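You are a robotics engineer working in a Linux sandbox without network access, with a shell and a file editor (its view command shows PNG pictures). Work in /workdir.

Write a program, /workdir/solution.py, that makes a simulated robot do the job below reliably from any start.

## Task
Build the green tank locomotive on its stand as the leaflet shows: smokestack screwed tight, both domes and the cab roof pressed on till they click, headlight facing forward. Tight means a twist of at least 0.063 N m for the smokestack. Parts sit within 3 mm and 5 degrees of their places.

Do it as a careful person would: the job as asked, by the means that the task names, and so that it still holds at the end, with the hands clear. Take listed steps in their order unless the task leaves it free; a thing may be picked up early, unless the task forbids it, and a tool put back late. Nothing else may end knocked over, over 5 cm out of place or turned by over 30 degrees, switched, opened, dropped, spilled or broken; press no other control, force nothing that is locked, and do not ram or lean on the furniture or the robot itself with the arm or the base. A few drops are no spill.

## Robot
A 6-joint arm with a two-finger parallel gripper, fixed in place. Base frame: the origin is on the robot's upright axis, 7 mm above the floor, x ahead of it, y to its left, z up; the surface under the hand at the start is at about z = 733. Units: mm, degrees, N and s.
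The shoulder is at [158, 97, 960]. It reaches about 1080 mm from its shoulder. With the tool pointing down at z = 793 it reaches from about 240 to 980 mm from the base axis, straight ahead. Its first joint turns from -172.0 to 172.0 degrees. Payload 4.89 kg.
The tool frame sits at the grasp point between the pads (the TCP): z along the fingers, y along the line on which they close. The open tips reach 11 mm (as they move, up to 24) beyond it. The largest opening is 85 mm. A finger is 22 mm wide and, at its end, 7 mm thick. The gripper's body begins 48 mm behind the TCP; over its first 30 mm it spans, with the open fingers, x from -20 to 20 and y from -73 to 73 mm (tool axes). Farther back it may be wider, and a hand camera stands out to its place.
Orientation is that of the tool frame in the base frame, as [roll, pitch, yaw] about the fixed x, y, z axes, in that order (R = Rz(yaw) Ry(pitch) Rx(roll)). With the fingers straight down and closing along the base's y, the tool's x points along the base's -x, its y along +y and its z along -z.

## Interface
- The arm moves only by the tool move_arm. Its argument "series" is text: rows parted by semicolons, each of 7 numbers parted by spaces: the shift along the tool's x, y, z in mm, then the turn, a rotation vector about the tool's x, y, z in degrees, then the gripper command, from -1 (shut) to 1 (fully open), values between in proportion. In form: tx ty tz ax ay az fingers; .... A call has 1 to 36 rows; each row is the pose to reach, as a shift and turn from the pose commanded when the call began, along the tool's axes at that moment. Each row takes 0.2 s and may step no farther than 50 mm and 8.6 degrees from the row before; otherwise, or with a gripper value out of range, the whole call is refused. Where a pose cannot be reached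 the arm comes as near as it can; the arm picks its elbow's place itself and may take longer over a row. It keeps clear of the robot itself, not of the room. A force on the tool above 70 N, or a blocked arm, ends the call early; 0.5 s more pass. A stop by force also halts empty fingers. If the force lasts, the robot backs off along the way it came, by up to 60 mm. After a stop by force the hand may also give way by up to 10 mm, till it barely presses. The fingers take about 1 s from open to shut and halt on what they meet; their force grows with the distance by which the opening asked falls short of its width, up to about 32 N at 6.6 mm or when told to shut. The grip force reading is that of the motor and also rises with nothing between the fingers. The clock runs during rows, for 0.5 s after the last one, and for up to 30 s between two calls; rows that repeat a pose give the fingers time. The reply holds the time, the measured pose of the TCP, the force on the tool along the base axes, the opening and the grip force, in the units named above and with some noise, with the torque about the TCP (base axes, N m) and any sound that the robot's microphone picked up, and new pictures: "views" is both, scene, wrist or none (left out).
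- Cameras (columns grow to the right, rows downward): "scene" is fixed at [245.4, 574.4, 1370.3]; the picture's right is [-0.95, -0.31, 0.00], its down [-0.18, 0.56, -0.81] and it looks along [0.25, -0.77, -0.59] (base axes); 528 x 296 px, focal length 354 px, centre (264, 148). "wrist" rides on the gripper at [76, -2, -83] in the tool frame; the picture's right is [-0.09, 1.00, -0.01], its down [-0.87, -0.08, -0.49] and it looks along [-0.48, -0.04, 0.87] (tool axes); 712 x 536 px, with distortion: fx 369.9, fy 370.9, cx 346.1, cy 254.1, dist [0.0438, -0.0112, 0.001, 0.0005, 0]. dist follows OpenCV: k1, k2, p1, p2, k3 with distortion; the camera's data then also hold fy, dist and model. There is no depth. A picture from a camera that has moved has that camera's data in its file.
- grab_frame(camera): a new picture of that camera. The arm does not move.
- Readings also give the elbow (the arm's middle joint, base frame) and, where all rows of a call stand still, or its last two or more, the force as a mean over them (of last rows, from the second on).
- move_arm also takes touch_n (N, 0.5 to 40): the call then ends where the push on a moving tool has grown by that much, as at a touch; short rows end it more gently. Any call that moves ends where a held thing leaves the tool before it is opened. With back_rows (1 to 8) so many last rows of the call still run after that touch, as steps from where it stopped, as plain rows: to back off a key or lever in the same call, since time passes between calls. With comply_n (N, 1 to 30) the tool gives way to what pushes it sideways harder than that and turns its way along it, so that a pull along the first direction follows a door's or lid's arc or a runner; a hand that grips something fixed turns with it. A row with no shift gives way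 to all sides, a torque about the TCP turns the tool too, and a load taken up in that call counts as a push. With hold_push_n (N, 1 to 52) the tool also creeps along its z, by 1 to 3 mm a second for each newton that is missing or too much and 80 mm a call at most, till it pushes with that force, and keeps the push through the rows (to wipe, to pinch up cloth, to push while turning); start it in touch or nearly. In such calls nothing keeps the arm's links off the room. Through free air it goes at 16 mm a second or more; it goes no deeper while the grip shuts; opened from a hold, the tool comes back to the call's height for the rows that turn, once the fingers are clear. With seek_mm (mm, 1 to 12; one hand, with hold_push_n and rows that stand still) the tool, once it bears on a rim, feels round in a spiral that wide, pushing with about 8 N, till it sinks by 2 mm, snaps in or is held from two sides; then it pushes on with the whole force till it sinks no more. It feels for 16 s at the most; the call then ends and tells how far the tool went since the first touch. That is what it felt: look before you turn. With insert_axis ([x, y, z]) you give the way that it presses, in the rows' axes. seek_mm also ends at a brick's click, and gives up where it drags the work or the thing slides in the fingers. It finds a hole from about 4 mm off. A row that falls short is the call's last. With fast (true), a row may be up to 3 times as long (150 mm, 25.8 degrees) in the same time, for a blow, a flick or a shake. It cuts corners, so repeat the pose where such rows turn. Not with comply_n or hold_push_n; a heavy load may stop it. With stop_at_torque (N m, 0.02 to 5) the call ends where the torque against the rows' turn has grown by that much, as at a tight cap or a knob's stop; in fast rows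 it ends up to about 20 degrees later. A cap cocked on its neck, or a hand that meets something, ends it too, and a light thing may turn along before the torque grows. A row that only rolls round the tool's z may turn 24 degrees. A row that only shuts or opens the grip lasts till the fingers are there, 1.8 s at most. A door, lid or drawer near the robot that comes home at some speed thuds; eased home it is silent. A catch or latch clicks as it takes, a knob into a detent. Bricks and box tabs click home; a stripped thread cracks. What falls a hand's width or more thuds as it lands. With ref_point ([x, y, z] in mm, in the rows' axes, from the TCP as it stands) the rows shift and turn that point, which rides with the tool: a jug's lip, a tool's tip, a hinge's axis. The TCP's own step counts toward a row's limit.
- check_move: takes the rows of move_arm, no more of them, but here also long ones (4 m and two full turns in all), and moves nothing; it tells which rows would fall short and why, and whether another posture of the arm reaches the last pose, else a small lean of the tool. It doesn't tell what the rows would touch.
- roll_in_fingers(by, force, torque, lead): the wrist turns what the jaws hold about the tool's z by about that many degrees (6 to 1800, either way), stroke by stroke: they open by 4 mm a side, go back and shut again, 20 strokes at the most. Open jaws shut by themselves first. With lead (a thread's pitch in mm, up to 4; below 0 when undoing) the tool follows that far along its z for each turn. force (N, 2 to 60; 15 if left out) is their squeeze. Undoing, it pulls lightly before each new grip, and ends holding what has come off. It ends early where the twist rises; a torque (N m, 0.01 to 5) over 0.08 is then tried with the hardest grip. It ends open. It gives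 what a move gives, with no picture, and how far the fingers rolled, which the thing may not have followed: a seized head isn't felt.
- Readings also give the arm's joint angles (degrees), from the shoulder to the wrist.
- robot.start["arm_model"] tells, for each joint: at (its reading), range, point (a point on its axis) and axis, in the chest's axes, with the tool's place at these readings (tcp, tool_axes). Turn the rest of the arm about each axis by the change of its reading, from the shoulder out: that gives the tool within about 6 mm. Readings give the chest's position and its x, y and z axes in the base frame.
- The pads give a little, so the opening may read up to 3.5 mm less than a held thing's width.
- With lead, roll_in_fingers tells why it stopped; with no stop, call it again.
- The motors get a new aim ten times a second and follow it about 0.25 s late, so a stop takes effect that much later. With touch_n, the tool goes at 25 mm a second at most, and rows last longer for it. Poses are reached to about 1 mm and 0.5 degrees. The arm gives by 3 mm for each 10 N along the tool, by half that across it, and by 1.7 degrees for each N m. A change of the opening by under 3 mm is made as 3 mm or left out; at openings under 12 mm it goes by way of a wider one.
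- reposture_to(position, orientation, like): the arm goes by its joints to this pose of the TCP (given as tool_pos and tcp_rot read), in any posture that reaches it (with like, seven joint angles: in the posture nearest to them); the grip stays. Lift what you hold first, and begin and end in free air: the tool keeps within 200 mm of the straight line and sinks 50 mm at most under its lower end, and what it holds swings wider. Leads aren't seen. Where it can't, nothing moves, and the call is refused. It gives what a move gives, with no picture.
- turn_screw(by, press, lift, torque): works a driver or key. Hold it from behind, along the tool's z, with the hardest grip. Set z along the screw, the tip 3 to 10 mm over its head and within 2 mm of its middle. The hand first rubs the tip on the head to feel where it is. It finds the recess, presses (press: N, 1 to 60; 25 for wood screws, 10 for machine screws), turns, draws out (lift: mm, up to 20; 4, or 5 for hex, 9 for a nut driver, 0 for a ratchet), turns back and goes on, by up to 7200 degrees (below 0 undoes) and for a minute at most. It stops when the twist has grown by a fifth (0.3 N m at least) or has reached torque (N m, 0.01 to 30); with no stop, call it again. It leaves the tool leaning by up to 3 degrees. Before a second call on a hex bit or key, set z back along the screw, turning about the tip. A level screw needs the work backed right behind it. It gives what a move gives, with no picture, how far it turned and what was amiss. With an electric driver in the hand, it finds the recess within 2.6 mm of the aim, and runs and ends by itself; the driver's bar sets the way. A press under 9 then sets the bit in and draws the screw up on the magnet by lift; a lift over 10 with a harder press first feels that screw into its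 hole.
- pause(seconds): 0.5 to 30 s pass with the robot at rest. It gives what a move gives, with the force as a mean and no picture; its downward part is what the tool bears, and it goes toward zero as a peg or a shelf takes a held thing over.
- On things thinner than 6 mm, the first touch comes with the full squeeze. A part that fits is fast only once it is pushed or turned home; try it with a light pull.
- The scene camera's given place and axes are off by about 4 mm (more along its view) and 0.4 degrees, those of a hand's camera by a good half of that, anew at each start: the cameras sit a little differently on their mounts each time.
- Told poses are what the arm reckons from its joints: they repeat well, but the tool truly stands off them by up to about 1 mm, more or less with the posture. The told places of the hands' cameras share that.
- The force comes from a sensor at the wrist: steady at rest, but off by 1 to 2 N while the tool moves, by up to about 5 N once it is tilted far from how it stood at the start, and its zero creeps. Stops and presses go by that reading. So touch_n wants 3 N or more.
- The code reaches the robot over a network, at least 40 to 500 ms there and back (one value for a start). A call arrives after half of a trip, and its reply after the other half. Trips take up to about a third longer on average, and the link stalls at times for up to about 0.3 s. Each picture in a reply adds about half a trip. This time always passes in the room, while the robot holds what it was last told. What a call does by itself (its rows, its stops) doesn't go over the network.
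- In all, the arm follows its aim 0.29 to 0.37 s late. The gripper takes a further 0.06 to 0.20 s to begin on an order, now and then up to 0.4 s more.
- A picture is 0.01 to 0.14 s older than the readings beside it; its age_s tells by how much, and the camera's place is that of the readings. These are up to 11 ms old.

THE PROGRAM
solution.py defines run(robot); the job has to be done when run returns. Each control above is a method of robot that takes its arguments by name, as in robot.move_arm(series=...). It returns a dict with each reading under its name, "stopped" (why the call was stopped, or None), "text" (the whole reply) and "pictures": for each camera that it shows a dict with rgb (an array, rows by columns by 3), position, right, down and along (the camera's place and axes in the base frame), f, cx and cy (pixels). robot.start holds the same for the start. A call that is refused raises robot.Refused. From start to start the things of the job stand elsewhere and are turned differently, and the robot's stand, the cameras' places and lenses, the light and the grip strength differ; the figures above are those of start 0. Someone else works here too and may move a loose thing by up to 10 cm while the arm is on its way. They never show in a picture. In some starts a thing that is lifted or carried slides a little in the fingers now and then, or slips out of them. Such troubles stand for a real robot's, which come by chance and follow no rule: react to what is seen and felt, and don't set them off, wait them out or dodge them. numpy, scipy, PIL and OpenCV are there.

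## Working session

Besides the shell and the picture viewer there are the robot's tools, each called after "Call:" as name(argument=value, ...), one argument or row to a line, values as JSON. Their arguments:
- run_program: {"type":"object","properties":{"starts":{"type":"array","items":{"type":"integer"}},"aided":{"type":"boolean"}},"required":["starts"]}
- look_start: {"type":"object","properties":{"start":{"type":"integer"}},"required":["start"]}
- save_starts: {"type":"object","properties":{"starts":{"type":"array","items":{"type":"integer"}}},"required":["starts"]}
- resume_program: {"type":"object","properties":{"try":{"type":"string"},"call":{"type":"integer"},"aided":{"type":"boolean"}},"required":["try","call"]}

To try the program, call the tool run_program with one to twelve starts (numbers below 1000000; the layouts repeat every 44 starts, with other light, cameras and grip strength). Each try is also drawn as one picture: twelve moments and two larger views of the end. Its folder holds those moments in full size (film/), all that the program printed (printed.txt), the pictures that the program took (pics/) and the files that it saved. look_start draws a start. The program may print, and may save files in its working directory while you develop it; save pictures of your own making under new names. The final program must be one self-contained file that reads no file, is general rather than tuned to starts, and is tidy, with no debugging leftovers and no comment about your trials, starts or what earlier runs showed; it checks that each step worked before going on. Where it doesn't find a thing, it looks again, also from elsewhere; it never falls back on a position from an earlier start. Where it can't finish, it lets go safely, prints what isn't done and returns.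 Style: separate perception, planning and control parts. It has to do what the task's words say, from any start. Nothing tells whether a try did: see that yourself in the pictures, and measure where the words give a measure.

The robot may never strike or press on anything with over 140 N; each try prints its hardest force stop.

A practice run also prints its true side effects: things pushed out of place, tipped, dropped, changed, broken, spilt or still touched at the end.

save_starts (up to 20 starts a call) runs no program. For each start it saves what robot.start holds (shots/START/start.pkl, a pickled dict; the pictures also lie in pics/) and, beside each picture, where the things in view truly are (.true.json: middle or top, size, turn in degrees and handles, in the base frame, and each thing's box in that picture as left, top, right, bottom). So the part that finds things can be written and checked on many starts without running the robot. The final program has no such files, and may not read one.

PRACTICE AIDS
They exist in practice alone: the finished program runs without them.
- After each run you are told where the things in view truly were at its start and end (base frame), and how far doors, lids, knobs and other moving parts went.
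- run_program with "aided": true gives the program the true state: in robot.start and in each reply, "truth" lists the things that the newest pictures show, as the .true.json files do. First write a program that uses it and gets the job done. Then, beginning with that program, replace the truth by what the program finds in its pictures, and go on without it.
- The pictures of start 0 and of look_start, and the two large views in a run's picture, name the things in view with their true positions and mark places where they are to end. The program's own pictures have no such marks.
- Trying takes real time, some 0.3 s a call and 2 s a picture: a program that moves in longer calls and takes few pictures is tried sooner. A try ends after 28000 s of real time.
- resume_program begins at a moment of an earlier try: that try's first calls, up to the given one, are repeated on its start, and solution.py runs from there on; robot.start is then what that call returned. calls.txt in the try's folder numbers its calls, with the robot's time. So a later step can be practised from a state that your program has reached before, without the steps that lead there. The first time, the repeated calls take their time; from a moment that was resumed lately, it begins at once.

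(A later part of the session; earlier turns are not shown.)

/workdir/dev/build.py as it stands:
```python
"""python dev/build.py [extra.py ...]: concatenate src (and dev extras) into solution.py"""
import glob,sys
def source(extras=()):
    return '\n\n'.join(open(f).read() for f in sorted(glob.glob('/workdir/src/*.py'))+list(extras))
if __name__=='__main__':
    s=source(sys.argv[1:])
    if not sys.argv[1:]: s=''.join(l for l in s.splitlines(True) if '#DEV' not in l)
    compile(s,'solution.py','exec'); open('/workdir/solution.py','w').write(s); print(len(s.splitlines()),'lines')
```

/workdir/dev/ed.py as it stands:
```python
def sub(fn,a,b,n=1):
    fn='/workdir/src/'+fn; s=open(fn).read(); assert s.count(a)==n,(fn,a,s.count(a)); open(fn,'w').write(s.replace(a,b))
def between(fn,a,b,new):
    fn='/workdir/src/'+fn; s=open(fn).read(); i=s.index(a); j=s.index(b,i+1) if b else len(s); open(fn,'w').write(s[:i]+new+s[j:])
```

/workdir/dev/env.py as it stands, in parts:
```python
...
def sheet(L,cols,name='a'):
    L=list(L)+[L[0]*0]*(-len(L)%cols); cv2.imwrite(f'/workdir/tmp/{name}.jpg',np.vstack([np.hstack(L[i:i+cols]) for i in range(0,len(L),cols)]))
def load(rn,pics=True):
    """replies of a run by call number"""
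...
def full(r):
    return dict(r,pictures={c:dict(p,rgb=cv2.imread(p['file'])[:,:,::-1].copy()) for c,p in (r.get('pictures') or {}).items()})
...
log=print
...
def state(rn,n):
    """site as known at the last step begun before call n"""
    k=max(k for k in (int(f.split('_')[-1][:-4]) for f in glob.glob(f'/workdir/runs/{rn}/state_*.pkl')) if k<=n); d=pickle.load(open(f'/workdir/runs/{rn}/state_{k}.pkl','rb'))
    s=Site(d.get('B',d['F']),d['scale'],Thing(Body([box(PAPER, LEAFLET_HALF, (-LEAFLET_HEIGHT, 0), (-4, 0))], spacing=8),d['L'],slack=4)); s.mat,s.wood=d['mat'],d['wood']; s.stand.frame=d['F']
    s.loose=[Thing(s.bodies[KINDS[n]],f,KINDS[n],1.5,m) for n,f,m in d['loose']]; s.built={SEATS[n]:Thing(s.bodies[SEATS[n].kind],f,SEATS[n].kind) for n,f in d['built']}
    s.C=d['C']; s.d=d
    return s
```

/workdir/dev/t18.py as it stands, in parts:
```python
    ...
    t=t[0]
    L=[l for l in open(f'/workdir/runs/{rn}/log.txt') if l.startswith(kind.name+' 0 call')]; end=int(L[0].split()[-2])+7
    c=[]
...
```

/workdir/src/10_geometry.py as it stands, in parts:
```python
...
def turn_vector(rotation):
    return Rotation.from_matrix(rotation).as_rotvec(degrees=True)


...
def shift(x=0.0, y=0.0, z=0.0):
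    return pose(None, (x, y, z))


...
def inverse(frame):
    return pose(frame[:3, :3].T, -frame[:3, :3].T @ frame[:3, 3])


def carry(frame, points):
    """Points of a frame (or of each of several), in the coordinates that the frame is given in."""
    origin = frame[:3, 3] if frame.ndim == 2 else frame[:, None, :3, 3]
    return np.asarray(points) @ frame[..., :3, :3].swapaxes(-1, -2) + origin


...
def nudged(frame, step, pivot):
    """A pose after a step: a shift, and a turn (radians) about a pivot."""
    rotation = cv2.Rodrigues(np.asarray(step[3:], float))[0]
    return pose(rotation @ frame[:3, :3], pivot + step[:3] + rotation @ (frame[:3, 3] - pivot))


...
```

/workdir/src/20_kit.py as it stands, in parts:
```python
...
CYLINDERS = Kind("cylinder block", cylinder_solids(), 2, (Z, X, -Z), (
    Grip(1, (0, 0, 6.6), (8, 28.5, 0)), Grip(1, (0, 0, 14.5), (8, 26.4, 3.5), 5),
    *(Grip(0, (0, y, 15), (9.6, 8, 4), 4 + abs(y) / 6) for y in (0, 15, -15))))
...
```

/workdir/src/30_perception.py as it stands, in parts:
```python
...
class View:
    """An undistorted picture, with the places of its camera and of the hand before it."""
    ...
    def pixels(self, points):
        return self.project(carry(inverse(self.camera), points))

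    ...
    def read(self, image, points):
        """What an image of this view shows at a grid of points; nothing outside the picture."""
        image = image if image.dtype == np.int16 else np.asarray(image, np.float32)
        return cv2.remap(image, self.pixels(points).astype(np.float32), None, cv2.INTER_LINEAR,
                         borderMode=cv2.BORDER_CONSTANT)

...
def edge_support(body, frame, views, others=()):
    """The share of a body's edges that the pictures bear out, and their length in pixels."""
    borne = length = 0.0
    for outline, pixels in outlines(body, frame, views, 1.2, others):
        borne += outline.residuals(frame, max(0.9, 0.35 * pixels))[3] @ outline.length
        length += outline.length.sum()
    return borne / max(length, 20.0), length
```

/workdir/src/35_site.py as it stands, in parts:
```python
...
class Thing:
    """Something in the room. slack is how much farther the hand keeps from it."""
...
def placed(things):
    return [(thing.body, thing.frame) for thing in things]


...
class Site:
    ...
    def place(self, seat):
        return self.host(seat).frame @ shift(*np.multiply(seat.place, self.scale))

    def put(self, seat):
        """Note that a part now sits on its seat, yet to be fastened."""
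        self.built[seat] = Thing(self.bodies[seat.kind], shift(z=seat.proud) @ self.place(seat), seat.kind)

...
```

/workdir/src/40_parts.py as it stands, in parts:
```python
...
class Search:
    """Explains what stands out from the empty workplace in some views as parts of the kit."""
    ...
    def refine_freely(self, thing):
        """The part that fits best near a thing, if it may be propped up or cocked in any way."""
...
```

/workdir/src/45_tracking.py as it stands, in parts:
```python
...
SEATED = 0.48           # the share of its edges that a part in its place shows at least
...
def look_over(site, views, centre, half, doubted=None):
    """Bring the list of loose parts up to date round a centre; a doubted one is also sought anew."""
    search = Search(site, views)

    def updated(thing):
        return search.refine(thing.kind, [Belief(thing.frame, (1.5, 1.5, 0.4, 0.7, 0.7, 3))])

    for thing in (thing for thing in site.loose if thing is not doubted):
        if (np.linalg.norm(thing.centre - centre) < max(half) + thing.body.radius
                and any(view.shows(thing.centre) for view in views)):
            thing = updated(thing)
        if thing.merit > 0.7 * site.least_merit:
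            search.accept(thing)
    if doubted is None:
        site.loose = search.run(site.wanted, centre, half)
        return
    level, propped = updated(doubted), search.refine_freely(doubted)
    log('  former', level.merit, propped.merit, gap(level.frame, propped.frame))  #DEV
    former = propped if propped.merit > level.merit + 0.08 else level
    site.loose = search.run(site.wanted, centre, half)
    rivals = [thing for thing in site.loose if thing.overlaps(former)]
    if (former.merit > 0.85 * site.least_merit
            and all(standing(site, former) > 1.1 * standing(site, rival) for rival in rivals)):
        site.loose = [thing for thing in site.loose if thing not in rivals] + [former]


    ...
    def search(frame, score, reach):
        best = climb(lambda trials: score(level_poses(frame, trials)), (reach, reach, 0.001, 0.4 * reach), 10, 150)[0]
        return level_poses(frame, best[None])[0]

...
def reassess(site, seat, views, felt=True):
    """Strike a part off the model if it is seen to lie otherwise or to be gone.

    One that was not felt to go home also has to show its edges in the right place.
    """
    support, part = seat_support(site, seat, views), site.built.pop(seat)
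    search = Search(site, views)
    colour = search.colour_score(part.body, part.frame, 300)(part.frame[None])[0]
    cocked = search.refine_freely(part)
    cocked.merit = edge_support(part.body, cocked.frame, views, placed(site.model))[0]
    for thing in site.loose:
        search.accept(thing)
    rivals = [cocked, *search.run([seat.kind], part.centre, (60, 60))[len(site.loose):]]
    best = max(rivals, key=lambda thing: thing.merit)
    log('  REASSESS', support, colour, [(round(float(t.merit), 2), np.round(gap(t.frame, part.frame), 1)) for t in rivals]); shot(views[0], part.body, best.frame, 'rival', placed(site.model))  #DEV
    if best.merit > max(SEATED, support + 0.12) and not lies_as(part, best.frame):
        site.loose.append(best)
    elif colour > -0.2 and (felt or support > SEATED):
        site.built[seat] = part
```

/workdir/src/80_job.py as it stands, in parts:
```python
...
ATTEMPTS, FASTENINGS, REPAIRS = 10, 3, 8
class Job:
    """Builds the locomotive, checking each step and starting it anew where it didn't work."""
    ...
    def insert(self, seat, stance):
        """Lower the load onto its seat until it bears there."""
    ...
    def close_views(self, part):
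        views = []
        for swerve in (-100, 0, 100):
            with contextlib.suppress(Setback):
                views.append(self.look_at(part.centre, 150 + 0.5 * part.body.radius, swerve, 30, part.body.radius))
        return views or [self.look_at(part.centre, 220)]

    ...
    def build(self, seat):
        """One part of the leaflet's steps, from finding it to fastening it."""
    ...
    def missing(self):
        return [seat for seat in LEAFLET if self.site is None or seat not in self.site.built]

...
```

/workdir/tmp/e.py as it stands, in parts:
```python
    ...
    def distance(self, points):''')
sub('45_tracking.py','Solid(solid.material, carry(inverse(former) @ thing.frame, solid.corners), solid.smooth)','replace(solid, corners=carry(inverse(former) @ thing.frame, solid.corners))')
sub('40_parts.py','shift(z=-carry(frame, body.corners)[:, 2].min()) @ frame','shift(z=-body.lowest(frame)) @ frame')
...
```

Call:
run_program(
  starts=[3,4,9,11,13,0],
)

```text
start 3: the program ran to its end; ended at 1583 s after 598 calls; force stops 0; side effects: none; picture: runs/034_start3/film.png
truly, at the start (base frame, mm): red driving wheelset middle [694.0, 18.0, 752.0], turned 159.0 degrees; red driving wheelset middle [633.0, 64.0, 752.0], turned 118.0 degrees; red driving wheelset middle [599.0, -12.0, 752.0], turned 166.0 degrees; can motor middle [586.0, -85.0, 755.0], turned 94.0 degrees; cylinder block middle [761.0, -64.0, 748.0], turned 73.0 degrees; running board middle [500.0, -265.0, 749.0], turned 64.0 degrees; side tank middle [374.0, -289.0, 752.0], turned -152.0 degrees; side tank middle [456.0, -128.0, 748.0], turned -82.0 degrees; green boiler middle [565.0, -458.0, 761.0], turned 51.0 degrees; green cab middle [669.0,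 -322.0, 761.0], turned 7.0 degrees; coal bunker middle [375.0, -650.0, 743.0], turned 82.0 degrees; red headlight middle [382.0, -353.0, 746.0], turned 127.0 degrees; cab roof middle [391.0, -483.0, 746.0], turned 1.0 degrees; smokestack middle [339.0, -343.0, 746.0], turned 73.0 degrees; green sand dome middle [514.0, -93.0, 746.0], turned 83.0 degrees; brass steam dome middle [396.0, -203.0, 739.0], turned -134.0 degrees
truly, at the end (base frame, mm): red driving wheelset middle [588.0, -299.0, 769.0], turned -126.0 degrees; red driving wheelset middle [607.0, -271.0, 769.0], turned -127.0 degrees; red driving wheelset middle [568.0, -326.0, 769.0], turned 54.0 degrees; cylinder block middle [625.0, -248.0, 774.0], turned 53.0 degrees; running board middle [585.0, -302.0, 783.0], turned -126.0 degrees; side tank middle [567.0, -290.0, 800.0], turned -128.0 degrees; side tank middle [602.0, -316.0, 800.0], turned -125.0 degrees; green boiler middle [600.0, -283.0, 809.0], turned -127.0 degrees; green cab middle [554.0, -345.0, 809.0], turned 54.0 degrees; coal bunker middle [537.0, -367.0, 800.0], turned -127.0 degrees; red headlight middle [632.0, -240.0, 830.0], turned -127.0 degrees; cab roof middle [555.0, -345.0, 834.0], turned 53.0 degrees; smokestack middle [621.0, -254.0, 834.0], turned -20.0 degrees; green sand dome middle [601.0, -281.0, 830.0], turned 73.0 degrees; brass steam dome middle [581.0, -308.0, 832.0], turned -139.0 degrees; locomotive frame stand middle [586.0, -302.0, 767.0], turned -126.0 degrees
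The locomotive is built.

start 4: the program ran to its end; ended at 1539 s after 538 calls; force stops 0; side effects: tank loco wheels1 on the floor; picture: runs/034_start4/film.png
truly, at the start (base frame, mm): red driving wheelset middle [774.0, -347.0, 761.0], turned 136.0 degrees; red driving wheelset middle [811.0, -200.0, 761.0], turned 27.0 degrees; red driving wheelset middle [698.0, -246.0, 761.0], turned 161.0 degrees; can motor middle [556.0, -231.0, 764.0], turned 46.0 degrees; cylinder block middle [418.0, -330.0, 753.0], turned 76.0 degrees; running board middle [691.0, -128.0, 758.0], turned -19.0 degrees; side tank middle [608.0, -297.0, 760.0], turned 163.0 degrees; side tank middle [582.0, -194.0, 760.0], turned 6.0 degrees; green boiler middle [444.0, -482.0, 769.0], turned -107.0 degrees; green cab middle [360.0, -451.0, 769.0], turned 168.0 degrees; coal bunker middle [345.0, -633.0, 760.0], turned -177.0 degrees; cab roof middle [289.0, -537.0, 755.0], turned 143.0 degrees; smokestack middle [530.0, -351.0, 755.0], turned 157.0 degrees; tank locomotive kit board middle [544.0, -409.0, 746.0], turned -130.0 degrees
truly, at the end (base frame, mm): red driving wheelset middle [582.0, -436.0, 777.0], turned 50.0 degrees; red driving wheelset middle [561.0, -462.0, 777.0], turned -130.0 degrees; can motor middle [556.0, -231.0, 764.0], turned 46.0 degrees; cylinder block middle [418.0, -330.0, 753.0], turned 76.0 degrees; running board middle [691.0, -128.0, 758.0], turned -19.0 degrees; side tank middle [608.0, -297.0, 760.0], turned 163.0 degrees; side tank middle [582.0, -194.0, 760.0], turned 6.0 degrees; green boiler middle [444.0, -482.0, 769.0], turned -107.0 degrees; green cab middle [360.0, -451.0, 769.0], turned 168.0 degrees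; coal bunker middle [345.0, -633.0, 760.0], turned -177.0 degrees; red headlight middle [598.0, -548.0, 754.0], turned -90.0 degrees; cab roof middle [289.0, -537.0, 755.0], turned 143.0 degrees; smokestack middle [529.0, -353.0, 755.0], turned -127.0 degrees; brass steam dome middle [630.0, -491.0, 757.0], turned -76.0 degrees; locomotive frame stand middle [580.0, -439.0, 775.0], turned -130.0 degrees; tank locomotive kit board middle [544.0, -409.0, 746.0], turned -130.0 degrees
Not done: the front wheelset could not be put on: it was not found; still to be put on: front wheelset, cylinder block, motor, running board, left side tank, right side tank, boiler, cab, coal bunker, smokestack, sand dome, steam dome, cab roof, headlight.

start 9: the program ran to its end; ended at 3190 s after 1000 calls; force stops 0; side effects: tank loco plate was dropped, not set down; picture: runs/034_start9/film.png
truly, at the start (base frame, mm): red driving wheelset middle [536.0, -173.0, 763.0], turned 8.0 degrees; red driving wheelset middle [800.0, -126.0, 763.0], turned 134.0 degrees; red driving wheelset middle [669.0, -211.0, 763.0], turned 139.0 degrees; can motor middle [853.0, -94.0, 766.0], turned -46.0 degrees; cylinder block middle [787.0, -66.0, 759.0], turned -7.0 degrees; running board middle [531.0, -301.0, 760.0], turned 53.0 degrees; side tank middle [406.0, -337.0, 762.0], turned 75.0 degrees; side tank middle [658.0, -454.0, 762.0], turned -31.0 degrees; green boiler middle [435.0, -476.0, 771.0], turned -3.0 degrees; green cab middle [371.0, -614.0, 771.0], turned -153.0 degrees; coal bunker middle [627.0, -528.0, 753.0], turned 148.0 degrees; red headlight middle [456.0, -301.0, 756.0], turned -59.0 degrees; cab roof middle [379.0, -532.0, 756.0],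 turned -118.0 degrees; smokestack middle [575.0, -151.0, 756.0], turned -174.0 degrees; brass steam dome middle [431.0, -355.0, 758.0], turned 132.0 degrees; locomotive frame stand middle [615.0, -362.0, 777.0], turned -131.0 degrees
truly, at the end (base frame, mm): red driving wheelset middle [595.0, -385.0, 779.0], turned 49.0 degrees; red driving wheelset middle [641.0, -333.0, 779.0], turned 48.0 degrees; red driving wheelset middle [618.0, -359.0, 779.0], turned -131.0 degrees; can motor middle [606.0, -372.0, 800.0], turned -41.0 degrees; cylinder block middle [661.0, -312.0, 784.0], turned -131.0 degrees; running board middle [572.0, -356.0, 777.0], turned -123.0 degrees; side tank middle [406.0, -337.0, 762.0], turned 75.0 degrees; side tank middle [528.0, -267.0, 762.0], turned -30.0 degrees; green boiler middle [435.0, -476.0, 771.0], turned -3.0 degrees; green cab middle [371.0, -614.0, 771.0], turned -153.0 degrees; coal bunker middle [627.0, -528.0, 753.0], turned 148.0 degrees; cab roof middle [379.0, -532.0, 756.0], turned -118.0 degrees; smokestack middle [576.0, -154.0, 756.0], turned -97.0 degrees; locomotive frame stand middle [615.0, -362.0, 777.0], turned -131.0 degrees; tank locomotive kit board middle [579.0, -331.0, 747.0], turned -131.0 degrees; tank locomotive leaflet middle [852.0, -487.0, 873.0], turned -138.0 degrees
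Not done: the running board could not be put on: it could not be turned the right way up; still to be put on: running board, left side tank, right side tank, boiler, cab, coal bunker, smokestack, sand dome, steam dome, cab roof, headlight.

start 11: the program ran to its end; ended at 1650 s after 591 calls; force stops 0; side effects: none; picture: runs/034_start11/film.png
truly, at the start (base frame, mm): red driving wheelset middle [727.0, -241.0, 762.0], turned -11.0 degrees; red driving wheelset middle [731.0, -167.0, 762.0], turned -47.0 degrees; red driving wheelset middle [801.0, -330.0, 762.0], turned -62.0 degrees; can motor middle [630.0, -163.0, 766.0], turned -142.0 degrees; cylinder block middle [729.0, -407.0, 758.0], turned 133.0 degrees; running board middle [461.0, -370.0, 759.0], turned 37.0 degrees; side tank middle [561.0, -211.0, 762.0], turned 152.0 degrees; side tank middle [821.0, -270.0, 762.0], turned -50.0 degrees; green boiler middle [328.0, -693.0, 771.0], turned -3.0 degrees; green cab middle [265.0, -582.0, 771.0], turned -170.0 degrees; coal bunker middle [323.0, -390.0, 759.0], turned 72.0 degrees; red headlight middle [309.0, -447.0, 755.0], turned 115.0 degrees; cab roof middle [241.0, -503.0, 756.0], turned 54.0 degrees; smokestack middle [618.0, -307.0, 756.0], turned 179.0 degrees; brass steam dome middle [174.0, -591.0, 758.0], turned -26.0 degrees; tank locomotive kit board middle [509.0, -432.0, 747.0], turned -134.0 degrees
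truly, at the end (base frame, mm): red driving wheelset middle [547.0, -463.0, 779.0], turned 45.0 degrees; red driving wheelset middle [522.0, -489.0, 779.0], turned -135.0 degrees; red driving wheelset middle [572.0, -439.0, 779.0], turned -134.0 degrees; cylinder block middle [593.0, -417.0, 785.0], turned 46.0 degrees; running board middle [544.0, -467.0, 794.0], turned -135.0 degrees; side tank middle [526.0, -452.0, 812.0], turned -135.0 degrees; side tank middle [559.0, -484.0, 812.0], turned 46.0 degrees; green boiler middle [561.0, -449.0, 821.0], turned -135.0 degrees; green cab middle [506.0, -506.0, 821.0], turned -135.0 degrees; coal bunker middle [485.0, -526.0, 812.0], turned -135.0 degrees; red headlight middle [600.0, -409.0, 843.0], turned -135.0 degrees; cab roof middle [506.0, -506.0, 846.0], turned 45.0 degrees; smokestack middle [588.0, -422.0, 847.0], turned -174.0 degrees; green sand dome middle [563.0, -447.0, 843.0], turned -8.0 degrees; brass steam dome middle [538.0, -472.0, 845.0], turned 70.0 degrees; locomotive frame stand middle [544.0, -466.0, 777.0], turned -135.0 degrees
The locomotive is built.

start 13: the program ran to its end; ended at 1317 s after 556 calls; force stops 0; side effects: none; picture: runs/034_start13/film.png
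truly, at the start (base frame, mm): red driving wheelset middle [430.0, 126.0, 749.0], turned -139.0 degrees; red driving wheelset middle [620.0, 159.0, 753.0], turned -112.0 degrees; red driving wheelset middle [543.0, 255.0, 753.0], turned 176.0 degrees; can motor middle [402.0, -42.0, 757.0], turned -156.0 degrees; cylinder block middle [442.0, 50.0, 749.0], turned 14.0 degrees; running board middle [465.0, -81.0, 750.0], turned -111.0 degrees; side tank middle [581.0, 284.0, 753.0], turned 103.0 degrees; side tank middle [543.0, 110.0, 753.0], turned -174.0 degrees; green boiler middle [584.0, -380.0, 760.0], turned -11.0 degrees; green cab middle [481.0, -287.0, 762.0], turned -60.0 degrees; coal bunker middle [634.0, -197.0, 752.0], turned 25.0 degrees; cab roof middle [438.0, -394.0, 747.0], turned 58.0 degrees; smokestack middle [442.0, -322.0, 747.0], turned 70.0 degrees; green sand dome middle [388.0, -137.0, 747.0], turned -5.0 degrees; brass steam dome middle [355.0, -217.0, 749.0], turned -1.0 degrees; locomotive frame stand middle [582.0, -85.0, 768.0], turned -105.0 degrees
truly, at the end (base frame, mm): red driving wheelset middle [591.0, -48.0, 770.0], turned 75.0 degrees; red driving wheelset middle [583.0, -82.0, 770.0], turned -105.0 degrees; red driving wheelset middle [574.0, -115.0, 770.0], turned 75.0 degrees; can motor middle [402.0, -42.0, 757.0], turned -156.0 degrees; cylinder block middle [578.0, -14.0, 772.0], turned 74.0 degrees; running board middle [465.0, -81.0, 750.0], turned -111.0 degrees; side tank middle [581.0, 284.0, 753.0], turned 103.0 degrees; side tank middle [543.0, 110.0, 753.0], turned -174.0 degrees; green boiler middle [584.0, -380.0, 760.0], turned -11.0 degrees; green cab middle [481.0, -287.0, 762.0], turned -60.0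 degrees; coal bunker middle [634.0, -197.0, 752.0], turned 25.0 degrees; cab roof middle [438.0, -394.0, 747.0], turned 58.0 degrees; smokestack middle [445.0, -323.0, 747.0], turned -7.0 degrees; green sand dome middle [388.0, -137.0, 747.0], turned -5.0 degrees; brass steam dome middle [355.0, -217.0, 749.0], turned -1.0 degrees; locomotive frame stand middle [582.0, -85.0, 768.0], turned -105.0 degrees
Not done: the cylinder block could not be put on: it was not found; still to be put on: cylinder block, motor, running board, left side tank, right side tank, boiler, cab, coal bunker, smokestack, sand dome, steam dome, cab roof, headlight.

start 0: the program ran to its end; ended at 1227 s after 461 calls; force stops 0; side effects: none; picture: runs/034_start0/film.png
truly, at the start (base frame, mm): red driving wheelset middle [489.0, 183.0, 756.0], turned 171.0 degrees; red driving wheelset middle [652.0, -55.0, 756.0], turned -15.0 degrees; red driving wheelset middle [468.0, 82.0, 756.0], turned -68.0 degrees; can motor middle [525.0, 19.0, 759.0], turned 89.0 degrees; cylinder block middle [375.0, -106.0, 752.0], turned 138.0 degrees; running board middle [445.0, -119.0, 753.0], turned 79.0 degrees; side tank middle [417.0, 25.0, 755.0], turned -50.0 degrees; side tank middle [599.0, 148.0, 755.0], turned 180.0 degrees; green boiler middle [650.0, -169.0, 764.0], turned 65.0 degrees; green cab middle [538.0, -404.0, 764.0], turned 7.0 degrees; coal bunker middle [344.0, -321.0, 755.0], turned 145.0 degrees; red headlight middle [390.0, -498.0, 749.0], turned 127.0 degrees; cab roof middle [469.0, -344.0, 749.0], turned 134.0 degrees; smokestack middle [629.0, -262.0, 749.0], turned -76.0 degrees; green sand dome middle [490.0, -512.0, 749.0], turned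 78.0 degrees; brass steam dome middle [422.0, -496.0, 751.0], turned -131.0 degrees
truly, at the end (base frame, mm): red driving wheelset middle [547.0, -182.0, 773.0], turned 78.0 degrees; red driving wheelset middle [561.0, -114.0, 773.0], turned 78.0 degrees; red driving wheelset middle [554.0, -148.0, 773.0], turned -102.0 degrees; can motor middle [550.0, -165.0, 794.0], turned 78.0 degrees; cylinder block middle [567.0, -84.0, 778.0], turned -102.0 degrees; running board middle [553.0, -151.0, 788.0], turned -102.0 degrees; side tank middle [575.0, -158.0, 806.0], turned -102.0 degrees; side tank middle [555.0, -139.0, 808.0], turned -109.0 degrees; green boiler middle [694.0, -125.0, 754.0], turned 30.0 degrees; green cab middle [538.0, -404.0, 764.0], turned 7.0 degrees; coal bunker middle [344.0, -321.0, 755.0], turned 145.0 degrees; cab roof middle [469.0, -344.0, 749.0], turned 134.0 degrees; smokestack middle [679.0, -278.0, 740.0], turned -32.0 degrees; green sand dome middle [490.0, -512.0, 749.0], turned 78.0 degrees; brass steam dome middle [422.0, -496.0, 751.0], turned -131.0 degrees; locomotive frame stand middle [553.0, -152.0, 771.0], turned -102.0 degrees
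Not done: the boiler could not be put on: the hand cannot get at it; still to be put on: left side tank, boiler, cab, coal bunker, smokestack, sand dome, steam dome, cab roof, headlight.
```

```bash
cd /workdir && python dev/build.py dev/record.py; for s in 3 4 9 11 13 0; do echo "== $s"; awk '/ call /{s=$0; sub(/ [0-9.]*$/,"",s)} /^DROP/{printf "%s %s; ", s, $0}' runs/034_start$s/log.txt | sed 's/  */ /g; s/ 0 call /@/g; s/DROP //g'; echo; done; python - <<'E'
exec(open('dev/env.py').read())
L=[]
for st in (9,13,0):
    rn=f'034_start{st}'; R=load(rn); s=state(rn,9999); N=[n for n in R if R[n].get('pictures')]
    v=View(full(R[N[-1]]),correction=s.C); c=v.pixels(carry(s.stand.frame,(0,0,40))); z=1.5
    L.append(cv2.warpAffine((255*(v.rgb[:,:,::-1]/255)**0.7).astype(np.uint8),np.array([[z,0,230-c[0]*z],[0,z,190-c[1]*z]]),(460,340),flags=cv2.INTER_CUBIC))
sheet(L,3)
E
```

```text
2582 lines
== 3
rear wheelset@28 [-32. -0. 60.]; middle wheelset@54 [ 81. 42. 104.]; cylinder block@136 [71. 0. 71.]; running board@185 [-0. -0. 80.]; left side tank@210 [ -2. 23. 119.]; coal bunker@305 [-198. -14. 115.]; smokestack@347 [ 64. 27. 157.]; steam dome@488 [-25. 153. 153.]; cab roof@534 [-57. 0. 118.]; 
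== 4
rear wheelset@28 [115. -9. 106.]; 
== 9
middle wheelset@48 [141. 55. 104.]; front wheelset@107 [188. 8. 103.]; running board@208 [ -1. 17. 116.]; 
== 11
cylinder block@88 [160. -81. 104.]; right side tank@193 [ 36. -28. 118.]; sand dome@393 [-226. -92. 135.]; steam dome@439 [-361. 183. 149.]; headlight@521 [ 58. 18. 149.]; 
== 13
front wheelset@68 [121. 129. 98.]; cylinder block@125 [ 72. 6. 104.]; 
== 0
rear wheelset@28 [-32. -1. 68.]; front wheelset@77 [ 86. -47. 101.]; cylinder block@120 [ 60. 33. 103.]; motor@162 [-14. -0. 76.]; running board@186 [ 7. 83. 114.]; left side tank@234 [217. 20. 117.]; right side tank@276 [148. 175. 117.]; boiler@318 [ 17. -21. 149.]; 
```

View /workdir/tmp/a.jpg

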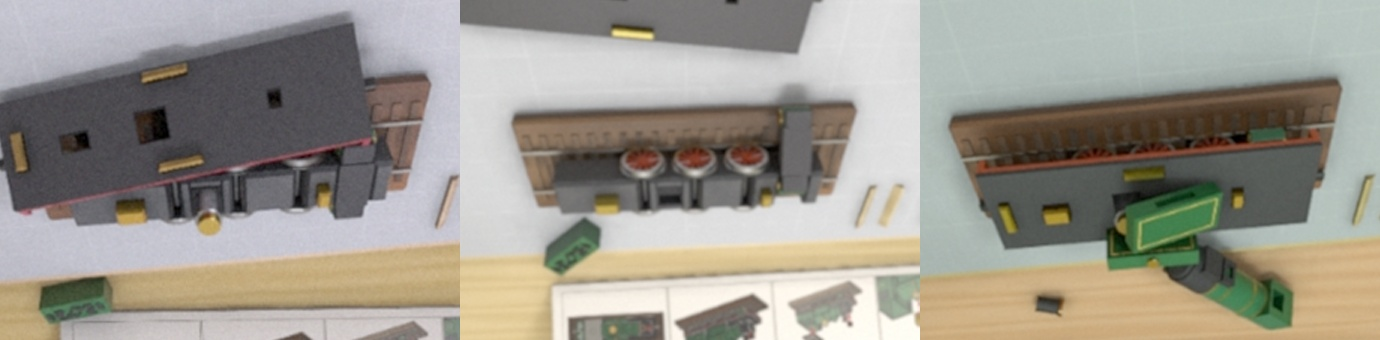

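```bash
cd /workdir && grep -A9 "DROP \[ *72" runs/034_start13/log.txt | cut -c1-170; cat > tmp/q.py <<'E'
import sys; sys.path.insert(0,'dev')
from env import *
rn='034_start13'; R=load(rn); s=state(rn,126); seat=SEATS['cylinder block']; s.loose=[t for t in s.loose if t.kind is not CYLINDERS]
n0=int([l for l in open(f'runs/{rn}/log.txt') if l.startswith('cylinder block 1 ')][0].split()[4]); N=[n for n in range(n0+1,n0+30) if R[n].get('pictures')]; print(N)
V=[View(full(R[n]),correction=s.C) for n in N[3:6]]; S=Search(s,V); body=s.bodies[CYLINDERS]; P=s.place(seat); out=[]
for d in ((0,0),(7,0),(-7,0),(0,7),(0,-7)):
    t0=time.time(); F=nudged(P,np.concatenate([P[:3,:2]@d,P[:3,:3]@np.cross(Z,(*d,0))/body.radius]),carry(P,body.centre))
    c=S.refine_freely(Thing(body,F,CYLINDERS)); e=edge_support(body,c.frame,V,placed(s.model))[0]; D=inverse(P)@c.frame
    print(d,round(c.merit,2),round(e,2),carry(D,body.centre)-body.centre,turn_vector(D[:3,:3]),round(time.time()-t0,1))
E
python tmp/q.py
```

```text
DROP [ 72.   6. 104.]
SETBACK it slipped out of the fingers
cylinder block 1 call 138 351.5
  model [-0.04 -0.02  0.07] 0.56 9067.91
  seated cylinder block 0.53 1.88 0.22 1482.99
  REASSESS 0.22 -0.18 [(0.33, array([11.1,  4. ]))]
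  hunted [('running board', 0.68), ('boiler', 0.61), ('cab', 0.46), ('cab roof', 0.6), ('coal bunker', 0.77), ('side tank', 0.68), ('side tank', 0.7), ('smokestack', 0.7)
SETBACK it was not found
cylinder block 2 call 193 463.1
  model [-0.03  0.01  0.08] 0.54 9087.98
[139, 141, 143, 145, 147, 149, 151, 153, 155, 157, 159, 161, 163, 165, 167]
(0, 0) 0.05 0.3 [ 0.61 10.92 -2.3 ] [-4.29 -3.74  1.  ] 0.5
(7, 0) 0.02 0.23 [ 3.32  9.89 -1.1 ] [-11.34   3.39   9.93] 0.5
(-7, 0) 0.05 0.31 [ 0.76 10.95 -1.95] [-3.25 -4.19  0.99] 0.5
(0, 7) 0.06 0.33 [ 0.65 10.6  -1.14] [ 2.72 -3.36  0.77] 0.5
(0, -7) 0.02 0.22 [ 0.44  6.56 -0.03] [-0.04  0.31  0.16] 0.5
```

```bash
cd /workdir && sed -i 's/^for d in .*/for d in ((0,14),(0,20),(0,26),(0,-20),(20,0),(-20,0),(20,20),(-20,20),(20,-20),(-20,-20)):/; s/np.cross(Z,(\*d,0))\/body.radius/np.zeros(3)/' tmp/q.py && python tmp/q.py
```

```text
[139, 141, 143, 145, 147, 149, 151, 153, 155, 157, 159, 161, 163, 165, 167]
(0, 14) 0.17 0.58 [ 0.05 21.35 -2.36] [-34.09   0.27  -1.19] 0.4
(0, 20) 0.18 0.57 [-0.02 21.36 -2.37] [-34.08   0.45  -1.52] 0.5
(0, 26) 0.17 0.58 [ 0.05 21.35 -2.36] [-34.09   0.28  -1.21] 0.5
(0, -20) 0.0 0.29 [  0.04 -10.36   4.86] [ 4.54 -3.32  0.13] 0.4
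(20, 0) 0.02 0.16 [ 8.59 10.52 -7.61] [  8.98 -19.18  16.55] 0.5
(-20, 0) 0.01 0.18 [-15.71   8.29   0.66] [  3.61  11.86 -22.86] 0.4
(20, 20) 0.05 0.26 [ 4.98 19.91 -6.94] [-19.     0.21  14.61] 0.4
(-20, 20) 0.07 0.26 [ -7.24  21.74 -11.86] [-12.11   0.27 -21.35] 0.4
(20, -20) 0.0 0.24 [ 15.22 -10.98  -9.73] [-10.99  -8.13   4.7 ] 0.4
(-20, -20) 0.0 0.25 [-19.91  -9.69  -3.81] [-3.64  5.29 -2.41] 0.3
```

```bash
cd /workdir && python - <<'E'
import sys; sys.path.insert(0,'dev')
from ed import *
sub('45_tracking.py','''    cocked = search.refine_freely(part)
    cocked.merit = edge_support(part.body, cocked.frame, views, placed(site.model))[0]
''','''    asides = [0 * X] if support > 0.33 else [0 * X, X, -X, Y, -Y]
    cocked = [search.refine_freely(replace(part, frame=part.frame @ shift(*aside * min(16, part.body.radius / 2))))
              for aside in asides]
    for thing in cocked:
        thing.merit = edge_support(part.body, thing.frame, views, placed(site.model))[0]
''')
sub('45_tracking.py','rivals = [cocked, *search','rivals = [*cocked, *search')
sub('45_tracking.py','''    if (former.merit > 0.85 * site.least_merit
''','''    outlined = edge_support(former.body, former.frame, views, placed(site.model))[0] > SEATED
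    if (former.merit > (0.3 if outlined else 0.85) * site.least_merit
''')
E
python - <<'E'
import sys; sys.path.insert(0,'/workdir/dev')
from env import *
rn='034_start13'; r=load(rn)[143]; d=pickle.load(open(f'/workdir/runs/{rn}/state_125.pkl','rb'))
d.update(t=r['time_s'],pos=r['tool_pos'],loose=[l for l in d['loose'] if l[0]!='cylinder block'],opening=85); pickle.dump(d,open(f'/workdir/runs/{rn}/state_143.pkl','wb'))
E
cat > dev/exp_cock.py <<'E'
def _as(self):
    seat=self.missing[0]; self.site.put(seat); reassess(self.site, seat, self.close_views(self.site.built[seat]), felt=False); self.trail=self.site.place(seat)[:3,3]; self.build(seat)
Job.assemble=_as; ATTEMPTS=3
E
python dev/build.py dev/record.py dev/exp_cock.py
```

```text
2591 lines
```

Call:
resume_program(
  try="034_start13",
  call=143,
)

```text
start 13: the program ran to its end; ended at 698 s after 143 calls; force stops 0; side effects: none; picture: runs/035_start13/film.png
truly, at the start (base frame, mm): red driving wheelset middle [430.0, 126.0, 749.0], turned -139.0 degrees; red driving wheelset middle [620.0, 159.0, 753.0], turned -112.0 degrees; red driving wheelset middle [543.0, 255.0, 753.0], turned 176.0 degrees; can motor middle [402.0, -42.0, 757.0], turned -156.0 degrees; cylinder block middle [442.0, 50.0, 749.0], turned 14.0 degrees; running board middle [465.0, -81.0, 750.0], turned -111.0 degrees; side tank middle [581.0, 284.0, 753.0], turned 103.0 degrees; side tank middle [543.0, 110.0, 753.0], turned -174.0 degrees; green boiler middle [584.0, -380.0, 760.0], turned -11.0 degrees; green cab middle [481.0, -287.0, 762.0], turned -60.0 degrees; coal bunker middle [634.0, -197.0, 752.0], turned 25.0 degrees; cab roof middle [438.0, -394.0, 747.0], turned 58.0 degrees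; smokestack middle [442.0, -322.0, 747.0], turned 70.0 degrees; green sand dome middle [388.0, -137.0, 747.0], turned -5.0 degrees; brass steam dome middle [355.0, -217.0, 749.0], turned -1.0 degrees; locomotive frame stand middle [582.0, -85.0, 768.0], turned -105.0 degrees
truly, at the end (base frame, mm): red driving wheelset middle [591.0, -48.0, 770.0], turned 75.0 degrees; red driving wheelset middle [583.0, -82.0, 770.0], turned -105.0 degrees; red driving wheelset middle [574.0, -115.0, 770.0], turned 75.0 degrees; can motor middle [402.0, -42.0, 757.0], turned -156.0 degrees; cylinder block middle [578.0, -14.0, 772.0], turned 74.0 degrees; running board middle [465.0, -81.0, 750.0], turned -111.0 degrees; side tank middle [581.0, 284.0, 753.0], turned 103.0 degrees; side tank middle [543.0, 110.0, 753.0], turned -174.0 degrees; green boiler middle [584.0, -380.0, 760.0], turned -11.0 degrees; green cab middle [481.0, -287.0, 762.0], turned -60.0 degrees; coal bunker middle [634.0, -197.0, 752.0], turned 25.0 degrees; cab roof middle [438.0, -394.0, 747.0], turned 58.0 degrees; smokestack middle [445.0, -323.0, 747.0], turned -7.0 degrees; green sand dome middle [388.0, -137.0, 747.0], turned -5.0 degrees; brass steam dome middle [355.0, -217.0, 749.0], turned -1.0 degrees; locomotive frame stand middle [582.0, -85.0, 768.0], turned -105.0 degrees
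Not done: the cylinder block could not be put on: it was not found; still to be put on: cylinder block, motor, running board, left side tank, right side tank, boiler, cab, coal bunker, smokestack, sand dome, steam dome, cab roof, headlight.
```

```bash
cd /workdir && head -8 runs/035_start13/log.txt | cut -c1-260
```

```text
  seated cylinder block 0.6 2.67 0.25 1488.12
  REASSESS 0.25 -0.17 [(0.32, array([11.2,  3.6])), (0.23, array([18.4, 35.3])), (0.2, array([15.1, 20.2])), (0.59, array([15.9, 34.2])), (0.31, array([10.6,  5.5]))]
cylinder block 0 call 6 375.7
  hunted [('running board', 0.71), ('boiler', 0.61), ('cab', 0.46), ('cab roof', 0.59), ('coal bunker', 0.77), ('side tank', 0.69), ('side tank', 0.68), ('smokestack', 0.69), ('steam dome', 0.82), ('sand dome', 0.9), ('headlight', 0.56), ('motor', 0.58)]
SETBACK it was not found
cylinder block 1 call 50 463.7
  model [ 0.11 -0.24 -0.06] 0.57 9088.37
SETBACK it was not found
```

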